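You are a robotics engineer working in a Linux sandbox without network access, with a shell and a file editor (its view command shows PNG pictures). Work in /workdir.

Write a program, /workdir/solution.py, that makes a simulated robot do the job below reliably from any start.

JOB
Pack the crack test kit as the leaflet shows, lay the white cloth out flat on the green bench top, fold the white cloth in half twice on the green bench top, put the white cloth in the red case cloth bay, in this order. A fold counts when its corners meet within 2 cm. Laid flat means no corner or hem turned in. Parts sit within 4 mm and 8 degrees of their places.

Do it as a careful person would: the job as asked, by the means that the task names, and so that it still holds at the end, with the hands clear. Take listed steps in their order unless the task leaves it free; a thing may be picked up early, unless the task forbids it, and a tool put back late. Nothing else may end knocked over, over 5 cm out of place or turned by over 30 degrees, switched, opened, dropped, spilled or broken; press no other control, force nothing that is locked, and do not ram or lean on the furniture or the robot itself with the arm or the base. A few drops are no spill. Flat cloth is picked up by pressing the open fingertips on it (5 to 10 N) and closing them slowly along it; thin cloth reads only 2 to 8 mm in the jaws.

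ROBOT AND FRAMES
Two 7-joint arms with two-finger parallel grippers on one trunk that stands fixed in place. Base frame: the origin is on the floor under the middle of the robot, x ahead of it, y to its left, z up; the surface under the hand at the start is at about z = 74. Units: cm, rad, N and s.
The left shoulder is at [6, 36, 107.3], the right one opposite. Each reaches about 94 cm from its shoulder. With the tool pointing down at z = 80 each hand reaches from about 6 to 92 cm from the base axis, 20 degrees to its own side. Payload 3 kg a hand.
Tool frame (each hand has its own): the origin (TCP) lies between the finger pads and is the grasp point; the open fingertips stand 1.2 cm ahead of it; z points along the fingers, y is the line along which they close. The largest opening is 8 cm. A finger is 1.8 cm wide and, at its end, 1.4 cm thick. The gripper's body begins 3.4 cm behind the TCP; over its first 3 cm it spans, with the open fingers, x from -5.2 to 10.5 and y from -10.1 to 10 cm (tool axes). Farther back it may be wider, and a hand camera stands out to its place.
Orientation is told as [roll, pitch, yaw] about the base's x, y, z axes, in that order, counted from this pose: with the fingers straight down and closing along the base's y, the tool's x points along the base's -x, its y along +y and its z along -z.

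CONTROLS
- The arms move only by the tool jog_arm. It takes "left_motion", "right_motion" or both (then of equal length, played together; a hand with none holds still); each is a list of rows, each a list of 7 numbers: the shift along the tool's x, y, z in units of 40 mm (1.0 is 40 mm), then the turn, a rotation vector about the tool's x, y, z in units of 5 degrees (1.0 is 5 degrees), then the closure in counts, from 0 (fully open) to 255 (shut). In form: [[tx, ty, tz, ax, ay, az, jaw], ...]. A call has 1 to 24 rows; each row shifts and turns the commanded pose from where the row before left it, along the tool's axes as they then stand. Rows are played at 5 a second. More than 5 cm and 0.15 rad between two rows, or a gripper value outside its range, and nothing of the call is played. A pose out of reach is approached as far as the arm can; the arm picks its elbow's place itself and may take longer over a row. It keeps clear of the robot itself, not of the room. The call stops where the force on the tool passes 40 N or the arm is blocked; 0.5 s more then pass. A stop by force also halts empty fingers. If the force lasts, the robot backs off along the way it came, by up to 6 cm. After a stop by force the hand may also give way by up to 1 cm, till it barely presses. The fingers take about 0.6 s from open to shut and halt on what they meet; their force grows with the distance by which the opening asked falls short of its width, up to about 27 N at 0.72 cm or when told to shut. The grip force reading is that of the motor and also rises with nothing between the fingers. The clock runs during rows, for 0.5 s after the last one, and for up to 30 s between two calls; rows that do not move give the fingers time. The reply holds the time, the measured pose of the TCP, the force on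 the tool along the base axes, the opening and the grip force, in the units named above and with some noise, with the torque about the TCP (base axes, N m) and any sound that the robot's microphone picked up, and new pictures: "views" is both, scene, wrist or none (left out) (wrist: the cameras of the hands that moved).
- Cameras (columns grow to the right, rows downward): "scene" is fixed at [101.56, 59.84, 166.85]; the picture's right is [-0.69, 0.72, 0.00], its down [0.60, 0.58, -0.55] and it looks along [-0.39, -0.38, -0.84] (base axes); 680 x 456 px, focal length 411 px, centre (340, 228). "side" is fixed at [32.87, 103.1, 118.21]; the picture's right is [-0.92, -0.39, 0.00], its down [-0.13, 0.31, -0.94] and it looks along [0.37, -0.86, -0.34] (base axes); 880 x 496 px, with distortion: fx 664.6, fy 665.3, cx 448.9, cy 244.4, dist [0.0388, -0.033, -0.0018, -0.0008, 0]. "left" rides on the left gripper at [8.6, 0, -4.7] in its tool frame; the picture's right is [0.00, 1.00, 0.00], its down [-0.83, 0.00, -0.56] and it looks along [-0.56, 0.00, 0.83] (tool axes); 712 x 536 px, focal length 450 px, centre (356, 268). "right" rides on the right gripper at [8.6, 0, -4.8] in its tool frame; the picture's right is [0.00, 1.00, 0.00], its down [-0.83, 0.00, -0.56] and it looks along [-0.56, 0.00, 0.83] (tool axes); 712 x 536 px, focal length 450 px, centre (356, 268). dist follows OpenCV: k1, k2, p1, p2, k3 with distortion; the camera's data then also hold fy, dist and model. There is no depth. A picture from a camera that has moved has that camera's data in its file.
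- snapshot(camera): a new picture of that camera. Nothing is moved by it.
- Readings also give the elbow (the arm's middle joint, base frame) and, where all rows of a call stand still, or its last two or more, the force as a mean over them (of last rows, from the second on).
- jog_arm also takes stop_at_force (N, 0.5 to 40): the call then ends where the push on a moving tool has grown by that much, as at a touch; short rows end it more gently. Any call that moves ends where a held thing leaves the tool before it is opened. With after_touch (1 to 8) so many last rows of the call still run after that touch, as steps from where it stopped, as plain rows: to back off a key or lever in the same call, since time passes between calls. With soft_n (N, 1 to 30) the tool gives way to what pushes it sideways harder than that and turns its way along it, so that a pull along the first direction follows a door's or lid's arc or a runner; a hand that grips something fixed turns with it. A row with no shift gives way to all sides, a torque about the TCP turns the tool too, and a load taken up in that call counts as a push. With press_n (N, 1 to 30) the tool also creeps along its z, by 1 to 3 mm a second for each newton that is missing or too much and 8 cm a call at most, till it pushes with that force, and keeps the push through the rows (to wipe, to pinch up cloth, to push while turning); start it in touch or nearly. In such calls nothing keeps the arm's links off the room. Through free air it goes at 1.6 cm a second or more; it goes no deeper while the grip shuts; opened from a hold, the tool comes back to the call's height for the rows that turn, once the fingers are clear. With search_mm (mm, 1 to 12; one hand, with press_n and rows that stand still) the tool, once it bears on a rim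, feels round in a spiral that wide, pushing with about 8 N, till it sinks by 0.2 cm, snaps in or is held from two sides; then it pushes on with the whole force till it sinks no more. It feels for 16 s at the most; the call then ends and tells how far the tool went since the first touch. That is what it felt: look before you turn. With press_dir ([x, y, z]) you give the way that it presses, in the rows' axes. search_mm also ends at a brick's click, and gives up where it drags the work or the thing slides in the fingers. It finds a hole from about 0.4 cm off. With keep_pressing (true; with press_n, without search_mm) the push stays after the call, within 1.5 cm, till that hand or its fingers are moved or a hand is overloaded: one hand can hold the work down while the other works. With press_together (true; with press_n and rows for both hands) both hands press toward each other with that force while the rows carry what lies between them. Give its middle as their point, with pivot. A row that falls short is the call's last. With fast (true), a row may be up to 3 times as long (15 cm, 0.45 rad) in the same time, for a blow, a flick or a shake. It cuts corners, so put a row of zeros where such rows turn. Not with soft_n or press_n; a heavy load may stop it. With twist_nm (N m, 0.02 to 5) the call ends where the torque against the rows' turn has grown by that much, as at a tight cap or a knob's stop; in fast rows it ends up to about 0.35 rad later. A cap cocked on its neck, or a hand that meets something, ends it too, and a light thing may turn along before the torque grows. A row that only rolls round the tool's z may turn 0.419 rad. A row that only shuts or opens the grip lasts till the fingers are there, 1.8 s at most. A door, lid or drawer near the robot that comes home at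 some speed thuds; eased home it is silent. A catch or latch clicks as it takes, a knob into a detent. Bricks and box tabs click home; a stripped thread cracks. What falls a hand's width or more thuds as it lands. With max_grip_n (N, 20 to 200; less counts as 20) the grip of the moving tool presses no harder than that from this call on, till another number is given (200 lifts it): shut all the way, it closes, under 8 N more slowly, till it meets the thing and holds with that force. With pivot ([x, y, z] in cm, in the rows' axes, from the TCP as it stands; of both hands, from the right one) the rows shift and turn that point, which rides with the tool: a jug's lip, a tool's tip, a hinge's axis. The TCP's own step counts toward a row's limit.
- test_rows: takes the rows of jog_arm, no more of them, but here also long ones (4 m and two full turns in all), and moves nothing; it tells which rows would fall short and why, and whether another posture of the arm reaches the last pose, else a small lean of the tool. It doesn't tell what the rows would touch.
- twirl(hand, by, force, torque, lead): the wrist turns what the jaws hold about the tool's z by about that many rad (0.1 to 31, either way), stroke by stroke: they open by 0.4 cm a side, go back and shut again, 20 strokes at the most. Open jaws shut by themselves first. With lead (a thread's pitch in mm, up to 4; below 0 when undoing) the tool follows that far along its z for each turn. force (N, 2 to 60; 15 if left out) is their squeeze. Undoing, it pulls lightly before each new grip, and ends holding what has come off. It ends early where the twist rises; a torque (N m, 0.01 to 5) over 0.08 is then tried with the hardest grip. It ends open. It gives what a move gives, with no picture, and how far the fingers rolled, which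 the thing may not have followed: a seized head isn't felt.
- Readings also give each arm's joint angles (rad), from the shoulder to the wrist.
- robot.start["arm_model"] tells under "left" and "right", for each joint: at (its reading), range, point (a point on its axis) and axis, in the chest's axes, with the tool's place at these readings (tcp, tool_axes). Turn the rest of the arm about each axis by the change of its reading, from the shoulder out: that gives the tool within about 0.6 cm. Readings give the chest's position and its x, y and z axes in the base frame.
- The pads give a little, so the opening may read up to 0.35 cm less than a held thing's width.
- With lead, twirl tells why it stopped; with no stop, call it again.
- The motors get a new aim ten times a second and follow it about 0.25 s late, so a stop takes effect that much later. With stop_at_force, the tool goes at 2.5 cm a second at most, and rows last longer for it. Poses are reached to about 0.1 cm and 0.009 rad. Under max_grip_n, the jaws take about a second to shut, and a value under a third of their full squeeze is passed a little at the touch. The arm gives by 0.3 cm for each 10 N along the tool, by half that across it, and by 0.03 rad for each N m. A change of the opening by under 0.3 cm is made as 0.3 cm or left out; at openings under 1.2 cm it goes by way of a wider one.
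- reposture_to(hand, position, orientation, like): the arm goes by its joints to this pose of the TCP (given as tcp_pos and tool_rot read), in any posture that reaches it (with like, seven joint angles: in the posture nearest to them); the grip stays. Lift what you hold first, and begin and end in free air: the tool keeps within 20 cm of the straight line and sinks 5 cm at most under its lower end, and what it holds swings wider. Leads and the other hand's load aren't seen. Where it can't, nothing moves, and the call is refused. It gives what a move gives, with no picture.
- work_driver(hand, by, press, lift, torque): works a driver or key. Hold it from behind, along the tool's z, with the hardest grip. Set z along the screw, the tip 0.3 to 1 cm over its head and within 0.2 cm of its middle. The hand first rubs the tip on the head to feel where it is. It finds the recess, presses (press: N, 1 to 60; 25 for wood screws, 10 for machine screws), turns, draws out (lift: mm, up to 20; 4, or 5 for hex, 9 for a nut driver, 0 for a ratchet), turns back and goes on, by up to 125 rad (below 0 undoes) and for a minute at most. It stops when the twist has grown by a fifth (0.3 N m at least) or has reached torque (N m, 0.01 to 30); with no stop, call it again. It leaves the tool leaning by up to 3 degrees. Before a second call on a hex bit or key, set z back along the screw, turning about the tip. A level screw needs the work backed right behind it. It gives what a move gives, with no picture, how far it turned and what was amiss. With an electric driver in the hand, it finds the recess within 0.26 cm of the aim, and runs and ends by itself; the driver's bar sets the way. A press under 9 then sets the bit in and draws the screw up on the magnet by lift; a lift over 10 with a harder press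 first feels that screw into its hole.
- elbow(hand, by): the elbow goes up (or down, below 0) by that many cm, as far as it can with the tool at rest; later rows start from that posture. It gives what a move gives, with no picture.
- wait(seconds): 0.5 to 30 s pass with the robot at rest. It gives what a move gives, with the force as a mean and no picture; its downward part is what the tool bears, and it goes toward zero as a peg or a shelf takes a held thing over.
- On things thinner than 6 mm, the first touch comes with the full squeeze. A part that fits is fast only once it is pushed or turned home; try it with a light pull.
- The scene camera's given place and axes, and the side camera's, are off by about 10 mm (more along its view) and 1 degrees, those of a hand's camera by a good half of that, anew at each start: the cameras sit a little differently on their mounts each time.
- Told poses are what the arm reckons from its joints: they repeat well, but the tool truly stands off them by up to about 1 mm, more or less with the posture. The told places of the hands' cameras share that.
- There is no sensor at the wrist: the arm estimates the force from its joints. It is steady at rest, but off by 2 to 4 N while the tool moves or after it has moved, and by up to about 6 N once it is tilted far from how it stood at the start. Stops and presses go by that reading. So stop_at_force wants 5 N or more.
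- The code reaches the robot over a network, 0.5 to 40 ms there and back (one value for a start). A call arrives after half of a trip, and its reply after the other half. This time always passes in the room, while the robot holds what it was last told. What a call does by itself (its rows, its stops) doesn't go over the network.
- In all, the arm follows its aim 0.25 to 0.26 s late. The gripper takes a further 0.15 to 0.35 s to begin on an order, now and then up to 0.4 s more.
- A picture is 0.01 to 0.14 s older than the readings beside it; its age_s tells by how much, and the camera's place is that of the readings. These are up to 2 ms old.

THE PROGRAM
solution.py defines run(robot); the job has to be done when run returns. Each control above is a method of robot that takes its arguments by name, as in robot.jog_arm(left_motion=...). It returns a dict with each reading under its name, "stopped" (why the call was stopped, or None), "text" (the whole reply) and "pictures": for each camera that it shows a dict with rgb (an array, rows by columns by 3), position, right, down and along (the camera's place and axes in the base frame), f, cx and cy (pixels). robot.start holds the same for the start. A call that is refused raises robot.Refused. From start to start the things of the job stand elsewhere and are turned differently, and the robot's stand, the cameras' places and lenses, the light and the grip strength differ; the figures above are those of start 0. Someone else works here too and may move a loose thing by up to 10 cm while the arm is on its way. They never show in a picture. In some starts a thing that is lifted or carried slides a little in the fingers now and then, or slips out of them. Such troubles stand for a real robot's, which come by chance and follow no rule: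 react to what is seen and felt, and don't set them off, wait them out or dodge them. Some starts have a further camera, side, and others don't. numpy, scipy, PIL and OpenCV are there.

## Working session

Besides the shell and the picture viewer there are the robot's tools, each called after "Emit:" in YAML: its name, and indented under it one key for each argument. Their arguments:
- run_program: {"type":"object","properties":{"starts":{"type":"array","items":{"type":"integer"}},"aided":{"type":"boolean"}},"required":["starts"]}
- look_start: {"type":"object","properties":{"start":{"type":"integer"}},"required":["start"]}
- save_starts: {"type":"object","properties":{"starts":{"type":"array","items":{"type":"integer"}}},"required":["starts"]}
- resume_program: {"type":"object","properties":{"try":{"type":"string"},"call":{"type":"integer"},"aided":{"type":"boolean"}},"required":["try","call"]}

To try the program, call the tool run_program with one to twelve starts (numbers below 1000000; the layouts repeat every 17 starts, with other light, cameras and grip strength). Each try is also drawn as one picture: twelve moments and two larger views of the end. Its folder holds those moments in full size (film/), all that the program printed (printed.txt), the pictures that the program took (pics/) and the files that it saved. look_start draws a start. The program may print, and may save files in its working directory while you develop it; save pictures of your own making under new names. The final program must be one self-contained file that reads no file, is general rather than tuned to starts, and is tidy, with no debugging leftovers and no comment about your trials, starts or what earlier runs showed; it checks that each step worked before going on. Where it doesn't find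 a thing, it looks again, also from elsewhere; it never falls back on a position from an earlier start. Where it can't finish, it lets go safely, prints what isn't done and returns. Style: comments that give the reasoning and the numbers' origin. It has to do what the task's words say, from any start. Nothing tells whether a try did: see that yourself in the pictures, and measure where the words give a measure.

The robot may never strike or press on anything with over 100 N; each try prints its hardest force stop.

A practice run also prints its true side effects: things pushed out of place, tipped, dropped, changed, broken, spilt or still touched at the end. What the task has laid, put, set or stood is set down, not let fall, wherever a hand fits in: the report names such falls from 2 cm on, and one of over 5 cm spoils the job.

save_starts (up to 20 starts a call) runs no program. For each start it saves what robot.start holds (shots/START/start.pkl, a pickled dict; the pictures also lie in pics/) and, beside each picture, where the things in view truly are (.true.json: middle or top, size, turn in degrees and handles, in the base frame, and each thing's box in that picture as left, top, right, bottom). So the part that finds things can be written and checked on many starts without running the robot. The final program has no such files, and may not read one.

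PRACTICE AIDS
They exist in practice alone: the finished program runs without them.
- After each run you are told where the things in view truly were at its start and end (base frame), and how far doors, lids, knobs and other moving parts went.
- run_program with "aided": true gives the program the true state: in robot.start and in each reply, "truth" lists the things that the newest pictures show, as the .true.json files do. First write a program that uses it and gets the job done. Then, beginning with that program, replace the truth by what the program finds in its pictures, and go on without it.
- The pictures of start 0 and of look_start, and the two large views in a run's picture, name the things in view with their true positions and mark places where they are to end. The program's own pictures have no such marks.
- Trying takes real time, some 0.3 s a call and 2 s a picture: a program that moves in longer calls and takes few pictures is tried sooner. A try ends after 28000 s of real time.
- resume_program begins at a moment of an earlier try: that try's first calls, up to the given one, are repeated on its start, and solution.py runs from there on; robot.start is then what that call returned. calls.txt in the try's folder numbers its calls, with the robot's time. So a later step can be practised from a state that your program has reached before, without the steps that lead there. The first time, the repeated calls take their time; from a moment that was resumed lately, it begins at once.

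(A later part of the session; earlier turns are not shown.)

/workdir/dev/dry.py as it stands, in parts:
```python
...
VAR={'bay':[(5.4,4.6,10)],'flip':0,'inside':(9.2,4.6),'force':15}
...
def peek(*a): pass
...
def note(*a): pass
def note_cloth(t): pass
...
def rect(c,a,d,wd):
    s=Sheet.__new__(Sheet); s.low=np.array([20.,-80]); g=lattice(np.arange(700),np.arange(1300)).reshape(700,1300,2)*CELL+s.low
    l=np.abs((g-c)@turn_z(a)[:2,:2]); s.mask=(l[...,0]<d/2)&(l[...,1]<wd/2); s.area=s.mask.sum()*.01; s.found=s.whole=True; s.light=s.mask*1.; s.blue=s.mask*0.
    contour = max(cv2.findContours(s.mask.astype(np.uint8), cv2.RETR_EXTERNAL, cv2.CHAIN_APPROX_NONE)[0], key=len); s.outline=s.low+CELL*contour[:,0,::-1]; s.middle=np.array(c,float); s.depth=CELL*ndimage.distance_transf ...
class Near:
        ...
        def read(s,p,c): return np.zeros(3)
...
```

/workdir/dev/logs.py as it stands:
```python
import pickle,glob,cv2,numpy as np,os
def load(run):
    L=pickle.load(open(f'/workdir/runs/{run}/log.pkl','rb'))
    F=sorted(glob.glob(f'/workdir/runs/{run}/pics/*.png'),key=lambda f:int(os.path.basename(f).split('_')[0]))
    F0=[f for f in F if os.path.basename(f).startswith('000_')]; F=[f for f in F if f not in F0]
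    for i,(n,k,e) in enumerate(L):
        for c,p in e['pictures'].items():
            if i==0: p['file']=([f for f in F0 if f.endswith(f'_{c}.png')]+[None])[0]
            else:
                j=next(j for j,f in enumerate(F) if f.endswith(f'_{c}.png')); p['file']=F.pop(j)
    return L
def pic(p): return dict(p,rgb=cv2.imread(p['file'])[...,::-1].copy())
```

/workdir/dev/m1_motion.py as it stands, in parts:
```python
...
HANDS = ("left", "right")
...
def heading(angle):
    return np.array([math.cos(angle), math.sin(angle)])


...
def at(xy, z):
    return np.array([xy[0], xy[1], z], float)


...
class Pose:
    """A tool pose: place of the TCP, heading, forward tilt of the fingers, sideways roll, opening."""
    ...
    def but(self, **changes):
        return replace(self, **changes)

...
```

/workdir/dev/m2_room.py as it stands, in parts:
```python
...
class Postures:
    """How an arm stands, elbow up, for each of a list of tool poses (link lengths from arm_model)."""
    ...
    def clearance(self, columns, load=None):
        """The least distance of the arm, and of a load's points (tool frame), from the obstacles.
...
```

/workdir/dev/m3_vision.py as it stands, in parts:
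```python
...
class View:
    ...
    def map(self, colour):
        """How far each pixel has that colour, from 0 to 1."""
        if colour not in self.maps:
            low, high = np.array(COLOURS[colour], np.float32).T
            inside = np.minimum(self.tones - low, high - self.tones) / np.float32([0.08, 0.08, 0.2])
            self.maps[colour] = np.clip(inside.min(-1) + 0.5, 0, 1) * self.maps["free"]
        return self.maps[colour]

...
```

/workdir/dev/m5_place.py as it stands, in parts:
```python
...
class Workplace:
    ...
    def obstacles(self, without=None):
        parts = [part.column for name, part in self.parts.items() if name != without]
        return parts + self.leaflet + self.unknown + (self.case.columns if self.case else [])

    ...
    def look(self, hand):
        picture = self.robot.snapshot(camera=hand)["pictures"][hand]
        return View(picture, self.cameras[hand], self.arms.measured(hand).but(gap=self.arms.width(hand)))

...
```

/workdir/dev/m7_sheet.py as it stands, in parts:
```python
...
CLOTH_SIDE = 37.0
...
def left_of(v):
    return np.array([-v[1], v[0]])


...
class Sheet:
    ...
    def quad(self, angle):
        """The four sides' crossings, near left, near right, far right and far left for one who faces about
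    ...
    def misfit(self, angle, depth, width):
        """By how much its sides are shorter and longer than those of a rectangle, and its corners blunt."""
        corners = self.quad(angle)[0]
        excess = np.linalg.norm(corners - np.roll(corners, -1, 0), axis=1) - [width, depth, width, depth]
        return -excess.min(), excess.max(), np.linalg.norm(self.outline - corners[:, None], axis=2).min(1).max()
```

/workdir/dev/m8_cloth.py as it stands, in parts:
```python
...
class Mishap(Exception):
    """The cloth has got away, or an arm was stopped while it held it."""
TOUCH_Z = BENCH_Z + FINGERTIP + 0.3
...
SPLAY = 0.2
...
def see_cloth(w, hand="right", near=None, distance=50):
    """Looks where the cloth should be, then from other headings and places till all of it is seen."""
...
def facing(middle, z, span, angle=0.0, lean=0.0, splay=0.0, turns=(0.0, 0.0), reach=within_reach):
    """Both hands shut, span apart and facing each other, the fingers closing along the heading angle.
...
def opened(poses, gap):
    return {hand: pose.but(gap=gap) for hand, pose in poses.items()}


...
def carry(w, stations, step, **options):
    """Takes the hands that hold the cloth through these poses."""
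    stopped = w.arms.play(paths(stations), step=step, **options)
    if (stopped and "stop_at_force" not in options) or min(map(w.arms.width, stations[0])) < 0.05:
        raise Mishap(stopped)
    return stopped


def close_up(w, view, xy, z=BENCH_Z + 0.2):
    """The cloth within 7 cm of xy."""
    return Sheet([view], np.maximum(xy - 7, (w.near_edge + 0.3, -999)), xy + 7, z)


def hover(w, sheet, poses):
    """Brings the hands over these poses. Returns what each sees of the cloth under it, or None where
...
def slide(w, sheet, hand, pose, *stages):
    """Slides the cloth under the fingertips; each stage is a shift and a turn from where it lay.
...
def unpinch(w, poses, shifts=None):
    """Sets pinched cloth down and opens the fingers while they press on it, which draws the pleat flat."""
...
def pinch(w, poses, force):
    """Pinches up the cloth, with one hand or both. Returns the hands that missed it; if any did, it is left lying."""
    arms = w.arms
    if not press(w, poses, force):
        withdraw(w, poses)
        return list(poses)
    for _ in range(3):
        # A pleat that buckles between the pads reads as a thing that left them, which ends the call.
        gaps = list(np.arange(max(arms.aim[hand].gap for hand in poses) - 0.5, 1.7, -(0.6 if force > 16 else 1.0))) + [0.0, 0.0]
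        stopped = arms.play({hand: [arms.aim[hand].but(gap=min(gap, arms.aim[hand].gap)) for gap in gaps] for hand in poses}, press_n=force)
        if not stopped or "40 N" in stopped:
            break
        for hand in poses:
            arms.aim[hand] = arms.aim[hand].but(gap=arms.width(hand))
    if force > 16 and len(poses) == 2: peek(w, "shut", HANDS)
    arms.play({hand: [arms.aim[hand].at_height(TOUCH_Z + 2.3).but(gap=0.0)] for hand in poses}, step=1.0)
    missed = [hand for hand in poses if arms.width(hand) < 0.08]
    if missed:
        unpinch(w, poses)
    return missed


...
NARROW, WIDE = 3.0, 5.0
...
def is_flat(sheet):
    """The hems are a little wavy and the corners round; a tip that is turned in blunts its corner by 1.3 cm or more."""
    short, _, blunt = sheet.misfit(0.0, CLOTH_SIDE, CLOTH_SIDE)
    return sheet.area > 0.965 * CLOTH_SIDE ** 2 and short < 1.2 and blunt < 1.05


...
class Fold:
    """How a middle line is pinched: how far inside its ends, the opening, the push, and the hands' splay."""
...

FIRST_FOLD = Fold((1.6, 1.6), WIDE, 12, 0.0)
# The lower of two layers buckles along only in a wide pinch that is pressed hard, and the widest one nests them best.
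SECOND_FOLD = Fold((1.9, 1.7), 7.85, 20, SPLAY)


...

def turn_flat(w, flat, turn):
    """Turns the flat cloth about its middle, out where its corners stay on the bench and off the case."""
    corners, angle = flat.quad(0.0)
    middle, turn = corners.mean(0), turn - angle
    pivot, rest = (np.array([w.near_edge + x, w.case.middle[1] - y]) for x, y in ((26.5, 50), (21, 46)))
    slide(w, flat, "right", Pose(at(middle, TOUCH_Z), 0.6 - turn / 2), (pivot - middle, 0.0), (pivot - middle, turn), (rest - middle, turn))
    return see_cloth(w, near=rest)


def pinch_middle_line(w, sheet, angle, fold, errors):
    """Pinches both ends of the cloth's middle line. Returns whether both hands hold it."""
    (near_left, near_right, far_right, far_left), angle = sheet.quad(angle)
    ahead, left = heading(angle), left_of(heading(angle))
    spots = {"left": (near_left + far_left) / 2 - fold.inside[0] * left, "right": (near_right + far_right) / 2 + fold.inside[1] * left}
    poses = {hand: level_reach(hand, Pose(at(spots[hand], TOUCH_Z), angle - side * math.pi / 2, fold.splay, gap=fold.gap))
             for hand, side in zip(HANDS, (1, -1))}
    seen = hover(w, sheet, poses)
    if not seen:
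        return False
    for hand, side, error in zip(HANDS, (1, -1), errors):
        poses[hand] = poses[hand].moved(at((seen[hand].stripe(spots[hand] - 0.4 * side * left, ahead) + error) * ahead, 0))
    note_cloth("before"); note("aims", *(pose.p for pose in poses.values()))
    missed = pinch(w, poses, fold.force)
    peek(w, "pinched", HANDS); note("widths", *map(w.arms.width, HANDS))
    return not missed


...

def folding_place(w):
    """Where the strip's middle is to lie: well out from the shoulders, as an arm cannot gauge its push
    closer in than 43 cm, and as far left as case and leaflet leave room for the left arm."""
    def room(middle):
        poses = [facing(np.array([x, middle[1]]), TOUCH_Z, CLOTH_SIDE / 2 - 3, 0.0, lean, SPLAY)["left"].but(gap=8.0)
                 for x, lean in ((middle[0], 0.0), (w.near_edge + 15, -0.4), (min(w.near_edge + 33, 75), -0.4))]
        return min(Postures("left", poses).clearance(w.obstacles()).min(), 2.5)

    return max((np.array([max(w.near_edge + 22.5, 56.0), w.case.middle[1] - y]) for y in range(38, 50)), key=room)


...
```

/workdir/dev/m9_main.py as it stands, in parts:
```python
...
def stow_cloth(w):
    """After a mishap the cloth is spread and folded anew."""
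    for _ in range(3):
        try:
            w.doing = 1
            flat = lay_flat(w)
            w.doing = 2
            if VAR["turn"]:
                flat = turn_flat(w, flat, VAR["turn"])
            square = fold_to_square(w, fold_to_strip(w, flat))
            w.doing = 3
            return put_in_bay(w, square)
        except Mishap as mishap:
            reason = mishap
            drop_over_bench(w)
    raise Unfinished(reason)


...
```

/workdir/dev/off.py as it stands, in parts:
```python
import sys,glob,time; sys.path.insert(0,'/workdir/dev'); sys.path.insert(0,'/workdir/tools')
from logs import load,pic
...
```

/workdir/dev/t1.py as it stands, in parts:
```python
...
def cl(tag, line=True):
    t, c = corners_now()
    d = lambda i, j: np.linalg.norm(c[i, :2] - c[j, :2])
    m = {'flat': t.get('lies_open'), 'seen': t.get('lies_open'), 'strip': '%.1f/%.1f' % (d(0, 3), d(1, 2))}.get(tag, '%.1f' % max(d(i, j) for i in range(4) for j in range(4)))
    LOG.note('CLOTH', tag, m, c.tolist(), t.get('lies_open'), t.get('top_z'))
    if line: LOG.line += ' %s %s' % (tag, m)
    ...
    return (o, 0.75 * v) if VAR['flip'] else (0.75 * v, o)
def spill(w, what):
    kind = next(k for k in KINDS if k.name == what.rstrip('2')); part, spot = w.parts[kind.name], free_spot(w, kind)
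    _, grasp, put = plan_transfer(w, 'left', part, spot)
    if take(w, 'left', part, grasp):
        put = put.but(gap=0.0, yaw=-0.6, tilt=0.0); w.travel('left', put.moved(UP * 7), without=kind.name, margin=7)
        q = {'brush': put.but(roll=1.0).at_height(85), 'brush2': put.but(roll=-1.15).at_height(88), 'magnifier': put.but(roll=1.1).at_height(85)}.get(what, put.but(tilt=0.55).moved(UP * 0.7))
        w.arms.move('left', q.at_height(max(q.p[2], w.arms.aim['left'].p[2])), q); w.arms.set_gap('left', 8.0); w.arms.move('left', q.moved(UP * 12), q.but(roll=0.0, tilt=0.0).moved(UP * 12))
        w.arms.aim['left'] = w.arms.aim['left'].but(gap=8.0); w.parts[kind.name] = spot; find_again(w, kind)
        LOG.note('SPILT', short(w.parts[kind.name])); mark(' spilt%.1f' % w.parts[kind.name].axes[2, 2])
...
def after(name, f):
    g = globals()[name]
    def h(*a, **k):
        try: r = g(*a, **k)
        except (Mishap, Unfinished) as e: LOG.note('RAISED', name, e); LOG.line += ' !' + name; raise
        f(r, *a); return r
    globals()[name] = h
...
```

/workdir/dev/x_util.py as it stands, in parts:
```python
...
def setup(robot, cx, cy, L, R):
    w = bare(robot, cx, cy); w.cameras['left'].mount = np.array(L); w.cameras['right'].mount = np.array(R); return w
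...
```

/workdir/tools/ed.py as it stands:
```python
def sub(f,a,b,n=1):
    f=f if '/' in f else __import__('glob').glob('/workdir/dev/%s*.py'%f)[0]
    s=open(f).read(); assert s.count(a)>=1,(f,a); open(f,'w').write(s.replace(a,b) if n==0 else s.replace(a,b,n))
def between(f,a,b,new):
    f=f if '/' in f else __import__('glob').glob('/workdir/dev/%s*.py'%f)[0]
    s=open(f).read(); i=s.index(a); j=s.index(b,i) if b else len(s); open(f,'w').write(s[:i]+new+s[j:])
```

```bash
cd /workdir; grep -n "def fold_to_square" -B60 -A50 runs/058_start87/solution.py | sed -n 1,125p | cut -c1-190; grep -h -E "mounts|Case.fitted" runs/064_start143/notes.txt runs/064_start146/notes.txt | cut -c1-200; grep -E "CLOTH strip|slide|second" runs/064_start146/notes.txt | cut -c1-200
```

```text
1884-        return min(Postures("left", poses).clearance(w.obstacles()).min(), 2.5)
1885-
1886-    return max((np.array([max(w.near_edge + 4, 49.0), w.case.middle[1] - y]) for y in range(48, 60)), key=room)
1887-
1888-
1889-def pinch_end(w, sheet, angle):
1890-    """Pinches the strip's near end. Returns whether both hands hold it."""
1891-    ahead, right, depth = heading(angle), -left_of(heading(angle)), VAR["outer"] + VAR["span"] / 2
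1892-    corner = sheet.quad(angle)[0][1]
1893-    poses = opened(over_strip(corner, angle, depth, 0), VAR["span"] - 1.4)
1894-    seen = hover(w, sheet, poses)
1895-    if not seen:
1896-        return False
1897-    sideways = seen["right"].edge(corner + depth * ahead, right)
1898-    for hand, pose in poses.items():
1899-        poses[hand] = pose.moved(at(sideways * right - seen[hand].edge(pose.p[:2] - depth * ahead + (hand == "left") * right, -ahead) * ahead, 0))
1900-    note_cloth("before")
1901-    if pinch(w, poses, VAR["force"]):
1902-        return False
1903-    peek(w, "pinched", HANDS); note("widths", *map(w.arms.width, HANDS))
1904-    return True
1905-
1906-
1907-def see_far_end(w, corner, angle):
1908-    """The far right corner and the heading of the strip that lies under the hands, as their cameras see it."""
1909-    ahead, left = heading(angle), left_of(heading(angle))
1910-    seen = {hand: close_up(w, w.look(hand), corner + across * left) for hand, across in zip(HANDS, (14, 2))}
1911-    ends = {hand: seen[hand].edge(corner + across * left, ahead) for hand, across in zip(HANDS, (14, 2))}
1912-    corner = corner + ends["right"] * ahead
1913-    corner = corner - seen["right"].edge(corner - 1.5 * ahead, -left) * left
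1914-    note("far end", corner, angle, ends); note_cloth("far end")
1915-    return corner, angle + np.clip((ends["right"] - ends["left"]) / 12, -0.05, 0.05)
1916-
1917-
1918-def carry_over(w, corner, angle):
1919-    """Draws the strip near by its pinched end and brings that end over the other one.
1920-    Returns the far right corner and the heading of the lower half."""
1921-    crease = np.array([crease_x(w), corner[1]])
1922-    # Lifted 16 cm, the strip's far end trails 24 cm behind the fingers.
1923-    carry(w, [over_strip(corner, angle, 2, 8), over_strip(crease, 0.0, -5.5, 16, -0.2)], 1.8)
1924-    peek(w, "drawn")
1925-    carry(w, [over_strip(crease, 0.0, ahead, height, lean) for ahead, height, lean in ((2, 13, -0.2), (8, 9.5, -0.3), (10.5, 6, LANDING_LEAN))], 1.5)
1926-    return see_far_end(w, crease + (CLOTH_SIDE / 2, 0), 0.0)
1927-
1928-
1929-def land(w, corner, angle):
1930-    """The pinched tip is doubled back, and lying flat it would stay so. It springs open if the upper finger makes
1931-    room while the lower one still props it up; then the hands draw away and let it sink."""
1932-    def propping(gap, ahead=0.0, lean=LANDING_LEAN):
1933-        return opened(over_strip(corner, angle, VAR["over"] - TAKEN + ahead - gap / 2 * math.cos(lean), 1.0 - gap / 2 * math.sin(lean), lean), gap)
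1934-
1935-    carry(w, [shifted(propping(0.0, -0.3), 1.5 * UP), propping(0.0)], 0.8)
1936-    peek(w, "landed", HANDS)
1937-    w.arms.play(paths([propping(gap) for gap in (1.3, 2.0, 2.7, 3.4, 4.1, 4.8, 5.5, 5.5, 5.5)]))
1938-    peek(w, "opened", HANDS)
1939-    w.arms.play(paths([propping(5.5, 5.0)]), step=0.6)
1940-    peek(w, "drawn away", HANDS)
1941-    withdraw(w, HANDS)
1942-
1943-
1944:def fold_to_square(w, sheet):
1945-    """The strip is turned to point away from the robot, and its near end is brought over to the far one.
1946-    Returns the square as seen, the second crease near and the first on the left."""
1947-    place, angle = folding_place(w), -math.pi / 2
1948-    for _ in range(7):
1949-        corners, angle = sheet.quad(angle)
1950-        middle = corners.mean(0)
1951-        if abs(angle) > 0.2 or np.linalg.norm(corners[1] - place) > 3:
1952-            goal = place + (CLOTH_SIDE / 2, CLOTH_SIDE / 4)
1953-            slide(w, sheet, "right", Pose(at(middle, TOUCH_Z), angle + math.pi / 2), goal - middle, -angle)
1954-            middle, angle = goal, 0.0
1955-        elif pinch_end(w, sheet, angle):
1956-            break
1957-        sheet = see_cloth(w, near=middle, distance=44)
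1958-    else:
1959-        raise Mishap("the second fold was not pinched")
1960-    corner, angle = carry_over(w, corners[1], angle)
1961-    land(w, corner, angle)
1962-    return see_cloth(w, near=corner + CLOTH_SIDE / 4 * (left_of(heading(angle)) - heading(angle)), distance=36)
1963-
1964-
1965-# ---------------------------------------------------------------- into the bay
1966-
1967-def see_in_bay(w):
1968-    views = [w.look_at("left", w.case.xy(Case.BAY), 36, yaw) for yaw in (0.0, -0.8)]
1969-    return Sheet(views, w.case.middle - [21, 24], w.case.middle + [7.5, 21], Case.FLOOR + 0.7)
1970-
1971-
1972-def put_in_bay(w, sheet):
1973-    """Hanging from one point the square would fall into pleats. So it is turned with its second crease
1974-    toward the case, taken by that crease and drawn low over the case's right wall."""
1975-    arms, case, off = w.arms, w.case, VAR["off"]
1976-    slant = max(off / 9.25 * 0.8, 0.08)
1977-    way = [(-4.3 + off + (y - 11.6) * slant - 1.8 * min(1, (11.6 - y) / 14) * (off < 1), y, z) for y, z in ((-28, 78), (-20, 85), (-9, 85), (-2, 81.5), (5, 79), (11.6, 77.3))]
1978-    before, ahead, angle = case.xy((max(way[0][0] - off, -11.5), -38)), case.yaw + math.pi / 2, 0.0
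1979-    for gap, inside in [(4.2, 3.4)] * 4:
1980-        corners, angle = sheet.quad(angle)
1981-        middle = corners.mean(0)
1982-        if np.linalg.norm(middle - before) > 3 or abs(angle - ahead) > 0.15:
1983-            slide(w, sheet, "right", Pose(at(middle, TOUCH_Z + 0.3), angle), before - middle, ahead - angle)
1984-            sheet, angle = see_cloth(w, "left", before, 36), ahead
1985-            note_cloth("turned")
1986-            corners, angle = sheet.quad(angle)
1987-        # One finger stands on the bench as a wall; the other rolls the crease against it.
1988-        crease = (corners[2] + corners[3]) / 2 - off * left_of(heading(angle))
1989-        grasp = {"left": Pose(at(crease + (gap / 2 - inside) * heading(angle), TOUCH_Z + 0.3), angle - math.pi / 2, gap=gap)}
1990-        if hover(w, sheet, grasp) and not pinch(w, grasp, 10):
1991-            break
1992-        sheet = see_cloth(w, "left", before, 36)
1993-    else:
1994-        raise Mishap("the crease was not pinched")
[3 4s] Case.fitted  -> (case[55.11, 24.57] 0.002 1.00)
[11 17s] Case.fitted  -> (case[55.11, 24.57] 0.002 1.00)
[11 17s] Case.fitted  -> (case[55.75, 24.45] 0.002 0.86)
[11 17s] Case.fitted  -> (case[55.04, 24.58] 0.004 0.88)
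[11 17s] Case.fitted  -> (case[55.02, 25.27] 0.003 0.88)
[11 17s] Case.fitted  -> (case[55.61, 25.41] 0.003 0.93)
[16 36s] Case.fitted  -> (case[55.7, 25.71] -0.002 1.00)
[16 36s] Case.fitted  -> (case[55.02, 25.62] -0.003 1.00)
[39 125s] Case.fitted  -> (case[55.34, 25.01] -0.005 1.00)
[56 150s] Case.fitted  -> (case[55.44, 25.04] -0.004 1.00)
[74 174s] Case.fitted  -> (case[55.39, 25.09] -0.000 0.99)
[90 196s] Case.fitted  -> (case[55.35, 25.04] -0.004 0.97)
[120 238s] Case.fitted  -> (case[55.51, 25.05] -0.008 1.00)
[141 265s] Case.fitted  -> (case[55.35, 24.91] -0.005 1.00)
[152 279s] Case.fitted  -> (case[55.44, 24.99] -0.004 1.00)
[152 279s] mounts [ 0.5   0.13  0.36 -0.01 -0.    0.01] [-0.53 -0.46 -0.39  0.    0.    0.  ]
[3 5s] Case.fitted  -> (case[50.37, 24.45] -0.007 1.00)
[11 18s] Case.fitted  -> (case[50.37, 24.45] -0.007 1.00)
[11 18s] Case.fitted  -> (case[50.78, 24.85] -0.008 1.00)
[11 18s] Case.fitted  -> (case[50.25, 24.65] -0.007 1.00)
[11 18s] Case.fitted  -> (case[50.04, 25.13] -0.007 0.97)
[11 18s] Case.fitted  -> (case[50.4, 25.54] -0.007 0.94)
[16 37s] Case.fitted  -> (case[50.85, 24.8] -0.002 1.00)
[16 37s] Case.fitted  -> (case[50.91, 25.18] -0.002 1.00)
[33 80s] Case.fitted  -> (case[50.42, 24.99] 0.001 1.00)
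[49 105s] Case.fitted  -> (case[50.37, 24.96] 0.002 1.00)
[67 129s] Case.fitted  -> (case[50.34, 24.94] 0.003 1.00)
[86 153s] Case.fitted  -> (case[50.43, 24.96] -0.001 0.92)
[120 204s] Case.fitted  -> (case[50.36, 24.95] 0.000 1.00)
[143 232s] Case.fitted  -> (case[50.41, 24.98] 0.001 1.00)
[155 246s] Case.fitted  -> (case[50.38, 25.06] -0.000 0.99)
[155 246s] mounts [-0.03  0.18  0.16  0.    0.01 -0.01] [ 0.49 -0.21  0.1  -0.   -0.   -0.  ]
[165 273s] slide (right P[51.5, -26.4, 75.5] y1.50 t0.00 r0.00 g7.0 ([-14.0, 16.0] 0.00)) -> None
[210 379s] CLOTH strip 0.4/0.2 [[39.1, 1.0, 74.2], [39.8, -36.5, 74.3], [40.0, -36.4, 74.1], [39.4, 0.7, 74.1]] 0.51 75.70
[218 398s] slide (right P[48.6, -17.6, 75.5] y3.16 t0.00 r0.00 g8.0 ([7.42, 4.67] -1.59)) -> None
[220 401s] second 0.42 0.21
[250 467s] slide (right P[51.0, -12.8, 75.8] y-0.08 t0.00 r0.00 g8.0 ([-8.66, -0.18] 1.65)) -> None
```

```bash
cd /workdir; cat dev/dry.py; cat > /tmp/k3.py <<'E'
import glob,json,numpy as np
for s in range(17):
    fs=glob.glob('/workdir/shots/%d/pics/*scene*.true.json'%s)
    if not fs: print(s,'-'); continue
    T=json.load(open(fs[0])); T=T if isinstance(T,list) else T.get('things',T)
    c=[t for t in T if t['name'].endswith('case')]
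    c=np.array((c[0].get('centre') or c[0].get('top'))[:2]) if c else 0
    print(s,[(t['name'][:7],np.round(np.array((t.get('centre') or t.get('top'))[:2])-c).astype(int).tolist()) for t in T if 'case' not in t['name'] and 'bench' not in t['name']])
E
python3 /tmp/k3.py 2>&1 | cut -c1-260
```

```text
# dry run of the cloth steps with a fake robot that only integrates rows
__name__='x'
exec(open('/workdir/dev/o5.py').read())
import pickle
VAR={'bay':[(5.4,4.6,10)],'flip':0,'inside':(9.2,4.6),'force':15}
def second_errors(): return (0,0)
def peek(*a): pass
def both_layers(*a): return True
def note(*a): pass
def note_cloth(t): pass
class Fake:
    def __init__(s):
        s.P={'left':(np.array([36.,52,110]),TOOL_DOWN.copy(),8.),'right':(np.array([36.,-52,110]),TOOL_DOWN.copy(),8.)}; s.n=0; s.start=s.rep(); s.worst=[]
    def rep(s):
        r={'stopped':None,'text':''}
        for h,(p,R,g) in s.P.items():
            r.update({h+'_tcp_pos':p,h+'_tool_rot':Rotation.from_matrix(R@TOOL_DOWN).as_euler('xyz'),h+'_width':max(g,.4),h+'_grip_force':20 if g<.1 else 0,h+'_wrist_force':[0,0,0],h+'_joint angles':[0]*7})
        return r
    def test_rows(s,**k): return {'text':''}
    def jog_arm(s,**k):
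        for h in HANDS:
            rows=k.get(h+'_motion',[]); assert len(rows)<=24
            for r in rows:
                p,R,g=s.P[h]; assert np.linalg.norm(r[:3])*4<=5 and np.linalg.norm(r[3:6])*5/57.3<=.15,r
                s.P[h]=(p+R@np.array(r[:3])*4,R@Rotation.from_rotvec(np.array(r[3:6])*5,degrees=True).as_matrix(),8-r[6]*8/255)
            s.n+=len(rows)/ (2 if len([x for x in k if 'motion' in x])==2 else 1)
        return s.rep()
def rect(c,a,d,wd):
    s=Sheet.__new__(Sheet); s.low=np.array([20.,-80]); g=lattice(np.arange(700),np.arange(1300)).reshape(700,1300,2)*CELL+s.low
    l=np.abs((g-c)@turn_z(a)[:2,:2]); s.mask=(l[...,0]<d/2)&(l[...,1]<wd/2); s.area=s.mask.sum()*.01; s.found=s.whole=True; s.light=s.mask*1.; s.blue=s.mask*0.
    contour = max(cv2.findContours(s.mask.astype(np.uint8), cv2.RETR_EXTERNAL, cv2.CHAIN_APPROX_NONE)[0], key=len); s.outline=s.low+CELL*contour[:,0,::-1]; s.middle=np.array(c,float); s.depth=CELL*ndimage.distance_transform_edt(s.mask); return s
class Near:
    def edge(s,*a): return 0.
    def stripe(s,*a): return 0.
close_up=lambda *a:Near()
_play=Arms.play
import traceback
def play(self,paths,*a,**k):
    who=[f.name for f in traceback.extract_stack() if f.name not in ('<module>','play','move','carry','travel','go','park','set_gap')]
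    steps=self._steps(paths,2.0,.13)
    for h in paths:
        P=Postures(h,[q[h] for q in steps]); sp=P.spare.min(); cl=P.clearance(W.obstacles()).min()
        if sp<0 or cl<.3: print('   !!',h,who[-2:],'spare %.1f clear %.1f'%(sp,cl))
    return _play(self,paths,*a,**k)
Arms.play=play
for n in eval(sys.argv[1]):
    w,T=fake(n); W=w; w.robot=Fake(); w.arms=Arms(w.robot); e,cy=w.near_edge,w.case.middle[1]
    for k in KINDS: w.parts[k.name]=w.home(k)
    class V:
        def project(s,p): return p
        def read(s,p,c): return np.zeros(3)
    w.look=lambda h:V()
    lx,y=laying_place(w,(math.pi/4,0)); fp,fa=folding_place(w),0.; R=turn_z(fa)[:2,:2]
    print(n,'case',w.case.middle,'line',lx,y-cy,'place',fp-(e,cy))
    Q=[rect((e+22,y),.1,33,37),rect((e+22,y),.1,34,37),rect((e+22,y),0,37,37),rect((e+21,cy-46),0,37,37),rect((e+20,cy-45),0,18.5,37),rect(fp,fa,37,18.5),rect((e+20,fp[1]),fa,18.5,18.5),rect(w.case.xy((-8.5,-38)),1.55,18.5,18.5)]
    def see_cloth(w,hand='right',near=None,distance=50):
        w.look_at(hand,Q[0].middle,distance,0.); return Q.pop(0) if len(Q)>1 else Q[0]
    def see_in_bay(w): return rect(w.case.xy(Case.BAY),1.55,18.5,18.5)
    def slide_whole(*a): print('slide',a[2:]); Q.insert(0,rect(a[1].middle+a[2],.1+a[3],33,37))
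    s=lay_flat(w); s=turn_flat(w,s,math.pi); s=fold_to_strip(w,s); s=fold_to_square(w,s); put_in_bay(w,s); print('  rows',w.robot.n); drop_over_bench(w)
0 [('blue cl', [2, -39]), ('red dye', [-7, -29]), ('white d', [9, -30]), ('inspect', [23, -30]), ('stand m', [19, -21]), ('brass b', [1, -23]), ('white c', [4, -55])]
1 [('blue cl', [-11, -23]), ('red dye', [4, -30]), ('white d', [13, -34]), ('inspect', [-2, -41]), ('stand m', [11, -21]), ('brass b', [-15, -41]), ('white c', [0, -60]), ('test ki', [29, 9])]
2 [('blue cl', [7, -31]), ('red dye', [-2, -24]), ('white d', [-11, -29]), ('inspect', [16, -21]), ('stand m', [0, -37]), ('brass b', [-13, -41]), ('white c', [5, -55]), ('test ki', [31, 3])]
3 [('blue cl', [-13, -31]), ('red dye', [7, -23]), ('white d', [6, -32]), ('inspect', [21, -26]), ('stand m', [-1, -24]), ('brass b', [-8, -37]), ('white c', [1, -56]), ('test ki', [28, 8])]
4 [('blue cl', [-13, -30]), ('red dye', [-4, -23]), ('white d', [7, -25]), ('inspect', [20, -25]), ('stand m', [9, -32]), ('brass b', [-3, -34]), ('white c', [7, -60]), ('test ki', [31, 0])]
5 [('blue cl', [6, -27]), ('red dye', [11, -36]), ('white d', [-11, -33]), ('inspect', [-1, -24]), ('stand m', [-17, -20]), ('brass b', [-9, -24]), ('white c', [4, -63]), ('test ki', [30, -1])]
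6 [('blue cl', [-6, -25]), ('red dye', [-18, -28]), ('white d', [17, -28]), ('inspect', [3, -26]), ('stand m', [-2, -34]), ('brass b', [-11, -39]), ('white c', [2, -63]), ('test ki', [31, 6])]
7 [('blue cl', [-1, -26]), ('red dye', [14, -29]), ('white d', [14, -20]), ('inspect', [7, -25]), ('stand m', [22, -31]), ('brass b', [-10, -22]), ('white c', [6, -62]), ('test ki', [28, 8])]
8 [('blue cl', [-12, -22]), ('red dye', [-2, -27]), ('white d', [-3, -35]), ('inspect', [6, -29]), ('stand m', [12, -37]), ('brass b', [-15, -35]), ('white c', [0, -57])]
9 [('blue cl', [1, -24]), ('red dye', [19, -23]), ('white d', [11, -24]), ('inspect', [28, -33]), ('stand m', [7, -32]), ('brass b', [-12, -25]), ('white c', [2, -62])]
10 [('blue cl', [-4, -27]), ('red dye', [-14, -36]), ('white d', [9, -23]), ('inspect', [-5, -19]), ('stand m', [4, -36]), ('brass b', [-15, -22]), ('white c', [7, -61]), ('test ki', [30, 11])]
11 [('blue cl', [-8, -21]), ('red dye', [14, -36]), ('white d', [7, -26]), ('inspect', [-16, -33]), ('stand m', [-6, -32]), ('brass b', [15, -24]), ('white c', [5, -57]), ('test ki', [30, 5])]
12 [('blue cl', [-6, -36]), ('red dye', [-6, -21]), ('white d', [15, -23]), ('inspect', [25, -26]), ('stand m', [4, -31]), ('brass b', [-5, -29]), ('white c', [1, -60])]
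13 [('blue cl', [-14, -25]), ('red dye', [0, -25]), ('white d', [27, -21]), ('inspect', [15, -22]), ('stand m', [19, -34]), ('brass b', [-1, -36]), ('white c', [0, -58]), ('test ki', [29, 7])]
14 [('blue cl', [2, -25]), ('red dye', [-17, -40]), ('white d', [12, -26]), ('inspect', [1, -40]), ('stand m', [-14, -28]), ('brass b', [-7, -32]), ('white c', [6, -58]), ('test ki', [29, 10])]
15 [('blue cl', [-4, -22]), ('red dye', [1, -36]), ('white d', [21, -24]), ('inspect', [10, -21]), ('stand m', [-7, -32]), ('brass b', [15, -32]), ('white c', [5, -58])]
16 [('blue cl', [-14, -32]), ('red dye', [2, -24]), ('white d', [19, -31]), ('inspect', [-6, -40]), ('stand m', [10, -38]), ('brass b', [13, -21]), ('white c', [3, -61]), ('test ki', [30, 9])]
```

```bash
cd /workdir; cp dev/m8_cloth.py dev/m8_middlelift.bak; cat tools/ed.py; cat > /tmp/e1.py <<'E'
import sys; sys.path.insert(0,'/workdir/tools')
from ed import *
between('m8','def turn_flat(w, flat, turn):','def pinch_middle_line(', '')
sub('m9','''            if VAR["turn"]:
                flat = turn_flat(w, flat, VAR["turn"])
''','')
between('m8','def folding_place(w):','# ---------------------------------------------------------------- into the bay','''def at_end(corner, angle, depth, height, lean=0.0):
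    """Both hands over the strip, 1.7 cm inside its sides and depth inside the end that has this left corner."""
    middle = corner + depth * heading(angle) - (STRIP_SPAN / 2 + 1.7) * left_of(heading(angle))
    return facing(middle, TOUCH_Z + height, STRIP_SPAN, angle, -lean, SPLAY, reach=level_reach)


def folding_place(w):
    """Where the strip's near left corner is to lie: well out from the shoulders, as an arm cannot gauge its push
    closer in than 43 cm, and as far left as case and leaflet leave room for the left arm."""
    def room(corner):
        poses = [at_end(corner, 0.0, *station)["left"].but(gap=4.0) for station in ((3, 0, 0), (5, 1, 0.45), (TRAIL, 16, 0))]
        return min(Postures("left", poses).clearance(w.obstacles()).min(), 2.5)

    return max((np.array([max(w.near_edge + 5, 46.0), w.case.middle[1] - y]) for y in range(29, 41)), key=room)


def see_end(seen, corner, angle):
    """The strip's near left corner and its heading, corrected from what the two hands see under them."""
    ahead, left = heading(angle), left_of(heading(angle))
    ends = [seen[hand].edge(corner - lane * left, -ahead) for hand, lane in zip(HANDS, (1.5, 15.5))]
    corner = corner - ends[0] * ahead
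    return corner + seen["left"].edge(corner + 1.2 * ahead, left) * left, angle + np.clip((ends[0] - ends[1]) / 14, -0.1, 0.1)


def pinch_end(w, sheet, corner, angle):
    """Pinches both layers at the strip's near end. Returns whether both hands hold it."""
    seen = hover(w, sheet, opened(at_end(corner, angle, VAR["depth"], 0), VAR["gap"]))
    if not seen:
        return False
    corner, angle = see_end(seen, corner, angle)
    note("end", corner, angle); note_cloth("before")
    missed = pinch(w, opened(at_end(corner, angle, VAR["depth"], 0), VAR["gap"]), VAR["push"])
    peek(w, "pinched", HANDS); note("widths", *map(w.arms.width, HANDS))
    return not missed


def lay_back_on_itself(w, place):
    """Simply brought over, the pinched end would stay doubled back. So the strip is hung in front of the bench and
    wiped over its edge, and then the hands turn back: now the tips lead, and are set down on the end that trailed."""
    edge = w.near_edge - place[0]
    carry(w, [at_end(place, 0.0, *station) for station in ((3, 9, 0), (edge + 3, 28, 0.3), (edge - 3, 35.5, 0.3))], 2.5)
    peek(w, "hanging")
    carry(w, [at_end(place, 0.0, *station) for station in ((edge - 3, 28, 0.3), (edge + 11.5, 26.5, 0.1), (TRAIL, 16, 0))], 2.0)
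    peek(w, "drawn")
    carry(w, [at_end(place, 0.0, *station) for station in ((17, 13, 0), (11, 8, 0.2))], 1.5)
    corner, angle = see_end({hand: close_up(w, w.look(hand), place - (0, lane)) for hand, lane in zip(HANDS, (1.5, 15.5))}, place, 0.0)
    note("free end", corner, angle); note_cloth("free end")
    # The inner fingers keep their place on the cloth, so the tips reach as far beyond them as before the pinch.
    depth = VAR["depth"] + VAR["gap"] / 2 + VAR["over"]
    carry(w, [at_end(corner, angle, depth + 4, 3.6, 0.45), at_end(corner, angle, depth, 1.9, 0.45)], 1.0)
    peek(w, "above", HANDS)
    carry(w, [at_end(corner, angle, depth, 0.8)], 0.8)
    peek(w, "landed", HANDS)
    unpinch(w, opened(at_end(corner, angle, depth, 0.4), VAR["open"]), dict.fromkeys(HANDS, at(-VAR["open"] / 2 * heading(angle), 0)))
    peek(w, "released", HANDS)
    return see_cloth(w, near=corner + (9, -9), distance=38)


def fold_to_square(w, sheet):
    """The strip is turned to point away from the robot, with its crease on the right, and folded by its near end."""
    place, angle = folding_place(w), math.pi / 2
    for _ in range(7):
        corners, angle = sheet.quad(angle)
        middle, goal = corners.mean(0), place + (CLOTH_SIDE / 2 - 1, -CLOTH_SIDE / 4)
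        if abs(angle) > 0.2 or np.linalg.norm(middle - goal) > 3:
            slide(w, sheet, "right", Pose(at(middle, TOUCH_Z), angle + math.pi / 2), (goal - middle, -angle))
            middle, angle = goal, 0.0
        elif pinch_end(w, sheet, corners[0], angle):
            return lay_back_on_itself(w, place)
        sheet = see_cloth(w, near=middle, distance=44)
    raise Mishap("the second fold was not pinched")


''')
sub('m8','''FIRST_FOLD = Fold((1.6, 1.6), WIDE, 12, 0.0)
# The lower of two layers buckles along only in a wide pinch that is pressed hard, and the widest one nests them best.
SECOND_FOLD = Fold((1.9, 1.7), 7.85, 20, SPLAY)
''','''STRIP_SPAN = CLOTH_SIDE / 2 - 3.6
# Held 16 cm over the bench and drawn along, the strip's other end trails this far behind the fingers.
TRAIL = 23.5
''')
sub('m8','''    if force > 16 and len(poses) == 2: peek(w, "shut", HANDS)
''','')
E
python3 /tmp/e1.py; sed -i 's/ s=turn_flat(w,s,math.pi);//; s/^VAR=.*/VAR={"bay":[(5.4,4.6,10)],"inside":(6.2,4.6),"force":15,"depth":3.0,"gap":3.4,"push":20,"over":0,"open":4.2}/' dev/dry.py
python3 - <<'E'
s=open('/workdir/dev/dry.py').read()
s=s.replace("rect((e+21,cy-46),0,37,37),rect((e+20,cy-45),0,18.5,37),rect(fp,fa,37,18.5),rect((e+20,fp[1]),fa,18.5,18.5)","rect((e+20,cy-45),0,18.5,37),rect(fp+(17.5,-9.25),fa,37,18.5),rect(fp+(9,-9),fa,18.5,18.5)")
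open('/workdir/dev/dry.py','w').write(s)
E
bash tools/build.sh; python3 dev/dry.py "(2,3,8,10,11,14,15)" 2>&1 | tail -50; cat tools/build.sh; head -20 dev/o5.py
```

```text
def sub(f,a,b,n=1):
    f=f if '/' in f else __import__('glob').glob('/workdir/dev/%s*.py'%f)[0]
    s=open(f).read(); assert s.count(a)>=1,(f,a); open(f,'w').write(s.replace(a,b) if n==0 else s.replace(a,b,n))
def between(f,a,b,new):
    f=f if '/' in f else __import__('glob').glob('/workdir/dev/%s*.py'%f)[0]
    s=open(f).read(); i=s.index(a); j=s.index(b,i) if b else len(s); open(f,'w').write(s[:i]+new+s[j:])
   !! right ['lay_back_on_itself', 'unpinch'] spare -0.3 clear 4.5
   !! right ['lay_back_on_itself', 'unpinch'] spare -0.5 clear 4.5
   !! right ['unpinch', 'withdraw'] spare -0.3 clear 6.5
  rows 956.0
14 case [45.5 35. ] line 39.8 -43.0 place [ 21.8 -29. ]
   !! left ['pinch', 'press'] spare -0.3 clear 3.8
   !! right ['pinch', 'press'] spare -0.5 clear 6.3
   !! left ['pinch', 'press'] spare -0.6 clear 3.5
   !! right ['pinch', 'press'] spare -0.7 clear 4.5
   !! left ['pinch', 'press'] spare -0.6 clear 3.5
   !! right ['pinch', 'press'] spare -0.7 clear 4.5
   !! left ['pinch_end', 'pinch'] spare -0.6 clear 3.5
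   !! right ['pinch_end', 'pinch'] spare -0.7 clear 4.5
   !! left ['pinch_end', 'pinch'] spare -0.3 clear 3.8
   !! right ['pinch_end', 'pinch'] spare -0.5 clear 6.2
   !! left ['fold_to_square', 'lay_back_on_itself'] spare -0.1 clear 4.6
   !! right ['fold_to_square', 'lay_back_on_itself'] spare -0.2 clear 7.9
   !! left ['fold_to_square', 'lay_back_on_itself'] spare -0.2 clear 2.4
   !! right ['fold_to_square', 'lay_back_on_itself'] spare -0.4 clear 2.4
   !! left ['lay_back_on_itself', 'unpinch'] spare -0.2 clear 3.4
   !! right ['lay_back_on_itself', 'unpinch'] spare -0.4 clear 4.5
   !! left ['lay_back_on_itself', 'unpinch'] spare -0.5 clear 3.4
   !! right ['lay_back_on_itself', 'unpinch'] spare -0.7 clear 4.5
   !! left ['unpinch', 'withdraw'] spare -0.2 clear 3.8
   !! right ['unpinch', 'withdraw'] spare -0.4 clear 6.5
   !! right ['see_cloth', 'look_at'] spare -0.8 clear 17.4
   !! left ['put_in_bay'] spare -1.8 clear 1.6
  rows 932.0
15 case [55.5 40. ] line 34.0 -54.0 place [ 11.8 -29. ]
   !! left ['pinch', 'press'] spare -0.5 clear 3.8
   !! right ['pinch', 'press'] spare -0.4 clear 6.3
   !! left ['pinch', 'press'] spare -0.7 clear 3.5
   !! right ['pinch', 'press'] spare -0.6 clear 4.5
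   !! left ['pinch', 'press'] spare -0.7 clear 3.5
   !! right ['pinch', 'press'] spare -0.6 clear 4.5
   !! left ['pinch_end', 'pinch'] spare -0.7 clear 3.5
   !! right ['pinch_end', 'pinch'] spare -0.6 clear 4.5
   !! left ['pinch_end', 'pinch'] spare -0.5 clear 3.8
   !! right ['pinch_end', 'pinch'] spare -0.4 clear 6.2
   !! left ['fold_to_square', 'lay_back_on_itself'] spare -0.2 clear 4.6
   !! right ['fold_to_square', 'lay_back_on_itself'] spare -0.1 clear 7.9
   !! left ['fold_to_square', 'lay_back_on_itself'] spare -0.3 clear 2.4
   !! right ['fold_to_square', 'lay_back_on_itself'] spare -0.2 clear 2.4
   !! left ['lay_back_on_itself', 'unpinch'] spare -0.4 clear 3.4
   !! right ['lay_back_on_itself', 'unpinch'] spare -0.3 clear 4.5
   !! left ['lay_back_on_itself', 'unpinch'] spare -0.6 clear 3.4
   !! right ['lay_back_on_itself', 'unpinch'] spare -0.6 clear 4.5
   !! left ['unpinch', 'withdraw'] spare -0.4 clear 3.8
   !! right ['unpinch', 'withdraw'] spare -0.3 clear 6.5
  rows 930.0
#!/bin/bash
cd /workdir; cat dev/m[0-9]*_*.py dev/t_log.py ${1:-dev/t1.py} > solution.py; python -m pyflakes solution.py 2>/dev/null | head; python -c "import solution"
exec(open('/workdir/dev/off.py').read())
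import json
def fake(s):
    T={}
    for c in ('scene','left','right'):
        j=json.load(open(f'/workdir/shots/{s}/pics/000_{c}.true.json'))
        for t in (j if isinstance(j,list) else j.get('things',j)): T[t['name']]=t
    w=Workplace.__new__(Workplace); c=np.array(T['red case']['centre'][:2]); w.case=Case(c,0.); w.unknown=[]; w.near_edge=c[0]-21.3
    w.pockets=dict(zip(('white can','red can','blue can'),Case.CAN_POCKETS),**Case.SMALL_POCKETS)
    m=np.array(T['test kit leaflet']['centre'][:2]) if 'test kit leaflet' in T else c+[30,-3]
    w.leaflet=[Column(m+[k*1.35,0],74+(k+1)*5.3,(9.65-k*1.35,21)) for k in range(5)]
    w.parts={k.name:Part(k,at(T[NAMES[k.name]]['centre'],74),turn_z(wrap(math.radians(T[NAMES[k.name]]['yaw']+90),math.pi))) for k in KINDS}
    return w,T
if __name__=='__main__':
  for s in range(17):
    w,T=fake(s); txt=''
    for k in KINDS:
        p=plan_transfer(w,'left',w.parts[k.name],w.home(k)); txt+=' | %.1f t%.2f d%.1f'%(p[0],p[1].tilt,74+k.height-p[1].p[2]) if p else ' | NONE'
        if not p or p[0]>5:
            spot=Part(k,at(w.case.xy((-2,-30)),74),np.eye(3)); txt+=str([(lambda q:q and round(q[0],1))(plan_transfer(w,h,w.parts[k.name],spot)) for h in HANDS])Traceback (most recent call last):
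  File "<string>", line 1, in <module>
    import solution
  File "/workdir/solution.py", line 2179, in <module>
    after('lay_flat', lambda *a: cl('flat')); after('turn_flat', lambda s, *a: (cl('flat'), is_flat(s)))
                                              ~~~~~^^^^^^^^^^^^^^^^^^^^^^^^^^^^^^^^^^^^^^^^^^^^^^^^^^^^^
  File "/workdir/solution.py", line 2170, in after
    g = globals()[name]
        ~~~~~~~~~^^^^^^
KeyError: 'turn_flat'
```

```bash
cd /workdir; grep -n "def over_strip" -A8 runs/058_start87/solution.py; python3 dev/dry.py "(2,3,8,10,11)" 2>&1 | grep -v -E "'press'|'pinch'\]|unpinch" | head -50; cat > /tmp/k4.py <<'E'
import sys; sys.path.insert(0,'/workdir/dev')
from logs import *
L=load('058_start87')
for i in (4,7,8,9,10,14,16,19):
    e=L[i][2]; print(i,e['left_tcp_pos'],e['left_tool_rot'],e['left_joint angles'],e['right_tool_rot'],e['right_joint angles'],e['left_wrist_force'],e['right_wrist_force'])
E
python3 /tmp/k4.py
```

```text
1867:def over_strip(corner, angle, ahead, height, lean=0.0):
1868-    """Both hands over the strip that runs from this near right corner toward the heading angle."""
1869-    middle = corner + ahead * heading(angle) + CLOTH_SIDE / 4 * left_of(heading(angle))
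1870-    return facing(middle, TOUCH_Z + height, SPAN, angle, lean, SPLAY, reach=level_reach)
1871-
1872-
1873-def crease_x(w):
1874-    """Where the second crease is to lie: as near as bench and robot allow, since the hands lean away to land."""
1875-    return max(w.near_edge + 3.5, 40.0)
2 case [55.5 30. ] line 34.0 -48.0 place [ 11.8 -29. ]
   !! right ['fold_to_square', 'lay_back_on_itself'] spare -0.3 clear 7.9
   !! right ['fold_to_square', 'lay_back_on_itself'] spare -0.4 clear 2.4
  rows 942.0
3 case [50.5 20. ] line 34.8 -43.0 place [ 16.8 -29. ]
   !! right ['lay_flat', 'spread'] spare -0.3 clear 2.7
   !! right ['fold_to_square', 'lay_back_on_itself'] spare -0.1 clear 7.9
   !! right ['fold_to_square', 'lay_back_on_itself'] spare -0.3 clear 2.4
  rows 945.0
8 case [65.5 35. ] line 31.0 -53.0 place [  5. -29.]
slide (array([-4.,  2.]), 0.0)
  rows 935.0
10 case [50.5 25. ] line 34.8 -43.0 place [ 16.8 -29. ]
   !! right ['lay_flat', 'spread'] spare -0.3 clear 2.7
   !! right ['lay_flat', 'spread'] spare -0.1 clear 1.6
   !! right ['fold_to_square', 'lay_back_on_itself'] spare -0.2 clear 7.9
   !! right ['fold_to_square', 'lay_back_on_itself'] spare -0.4 clear 2.4
  rows 937.0
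11 case [60.5 20. ] line 34.0 -43.0 place [  6.8 -29. ]
slide (array([-4., -2.]), 0.0)
   !! left ['fold_to_strip', 'lay_doubled'] spare -0.0 clear 3.5
   !! right ['fold_to_square', 'lay_back_on_itself'] spare -0.1 clear 7.9
   !! right ['fold_to_square', 'lay_back_on_itself'] spare -0.3 clear 2.4
  rows 956.0
4 [51.31, -0.58, 87.93] [0.003, -0.197, -1.611] [0.031, 0.422, 0.616, 2.189, -0.154, 0.497, -0.888] [-0.004, -0.192, 1.531] [0.077, 0.145, 0.328, 2.491, 0.297, 0.445, -1.395] [0.2, -1.0, 0.7] [-3.0, 0.9, 0.1]
7 [52.16, -0.16, 77.97] [0.003, -0.199, -1.609] [0.15, 0.654, 0.452, 2.126, -0.291, 0.33, -0.831] [-0.002, -0.192, 1.533] [0.108, 0.449, 0.297, 2.433, 0.243, 0.204, -1.396] [0.5, 0.9, -1.0] [-1.9, 2.3, 1.6]
8 [52.15, -0.14, 76.16] [0.003, -0.199, -1.609] [0.175, 0.696, 0.422, 2.112, -0.311, 0.298, -0.822] [-0.002, -0.192, 1.531] [0.112, 0.503, 0.29, 2.421, 0.236, 0.162, -1.4] [0.0, -0.4, -0.1] [-1.5, 0.6, 2.1]
9 [52.3, -0.46, 75.59] [0.002, -0.197, -1.609] [0.187, 0.717, 0.414, 2.091, -0.314, 0.302, -0.819] [-0.012, -0.191, 1.532] [0.129, 0.522, 0.278, 2.41, 0.227, 0.143, -1.391] [-1.7, 3.6, 18.0] [-4.6, -3.8, 20.5]
10 [52.31, -0.67, 75.61] [0.007, -0.201, -1.606] [0.194, 0.717, 0.41, 2.091, -0.316, 0.293, -0.81] [-0.017, -0.194, 1.534] [0.124, 0.527, 0.284, 2.407, 0.227, 0.138, -1.391] [-1.3, -0.1, 18.4] [-1.2, 1.8, 18.7]
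14 [34.39, -0.63, 91.38] [-0.201, -0.194, -1.529] [-0.162, 0.033, 1.018, 2.515, 0.431, 0.63, -1.045] [0.202, -0.195, 1.527] [0.098, -0.288, 0.471, 2.796, 0.602, 0.763, -1.473] [0.7, -2.3, -1.1] [-0.7, 2.4, 1.3]
16 [50.4, -0.52, 81.49] [-0.503, -0.17, -1.472] [-0.024, 0.75, 0.651, 1.88, -0.003, 0.949, -0.956] [0.506, -0.173, 1.475] [-0.002, 0.496, 0.332, 2.126, 0.227, 0.965, -1.365] [-0.3, -1.5, -1.3] [-2.3, 3.8, 1.7]
19 [52.35, -1.46, 76.61] [-0.501, -0.171, -1.515] [0.045, 0.901, 0.592, 1.737, -0.066, 0.956, -0.986] [0.505, -0.176, 1.428] [-0.005, 0.621, 0.305, 2.08, 0.223, 0.88, -1.368] [-0.2, -1.7, 1.5] [-2.8, 2.5, 3.6]
```

```bash
cd /workdir; python3 - <<'E'
s=open('dev/t1.py').read()
s=s.replace("; after('turn_flat', lambda s, *a: (cl('flat'), is_flat(s)))","")
i=s.index('def second_errors'); j=s.index('def spill'); s=s[:i]+s[j:]
open('dev/t1.py','w').write(s)
E
cat >> dev/x_util.py <<'E'
S146 = (50.38, 25.06, [-0.03, 0.18, 0.16, 0., 0.01, -0.01], [0.49, -0.21, 0.1, 0., 0., 0.])
S143 = (55.44, 24.99, [0.5, 0.13, 0.36, -0.01, 0., 0.01], [-0.53, -0.46, -0.39, 0., 0., 0.])
E
cat > dev/x1.py <<'E'
@logged
def run(robot):
    w = setup(robot, *S143); VAR.update(depth=3.0, gap=3.4, push=20, over=0.0, open=4.2)
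    sheet = see_cloth(w, near=np.array([54.0, -19.0]), distance=44)
    s = fold_to_square(w, sheet); note_cloth('end'); print(s.misfit(0, 18.5, 18.5))
E
cat dev/x_util.py dev/x1.py > /tmp/x.py; bash tools/build.sh /tmp/x.py
```

```text
(no output)
```

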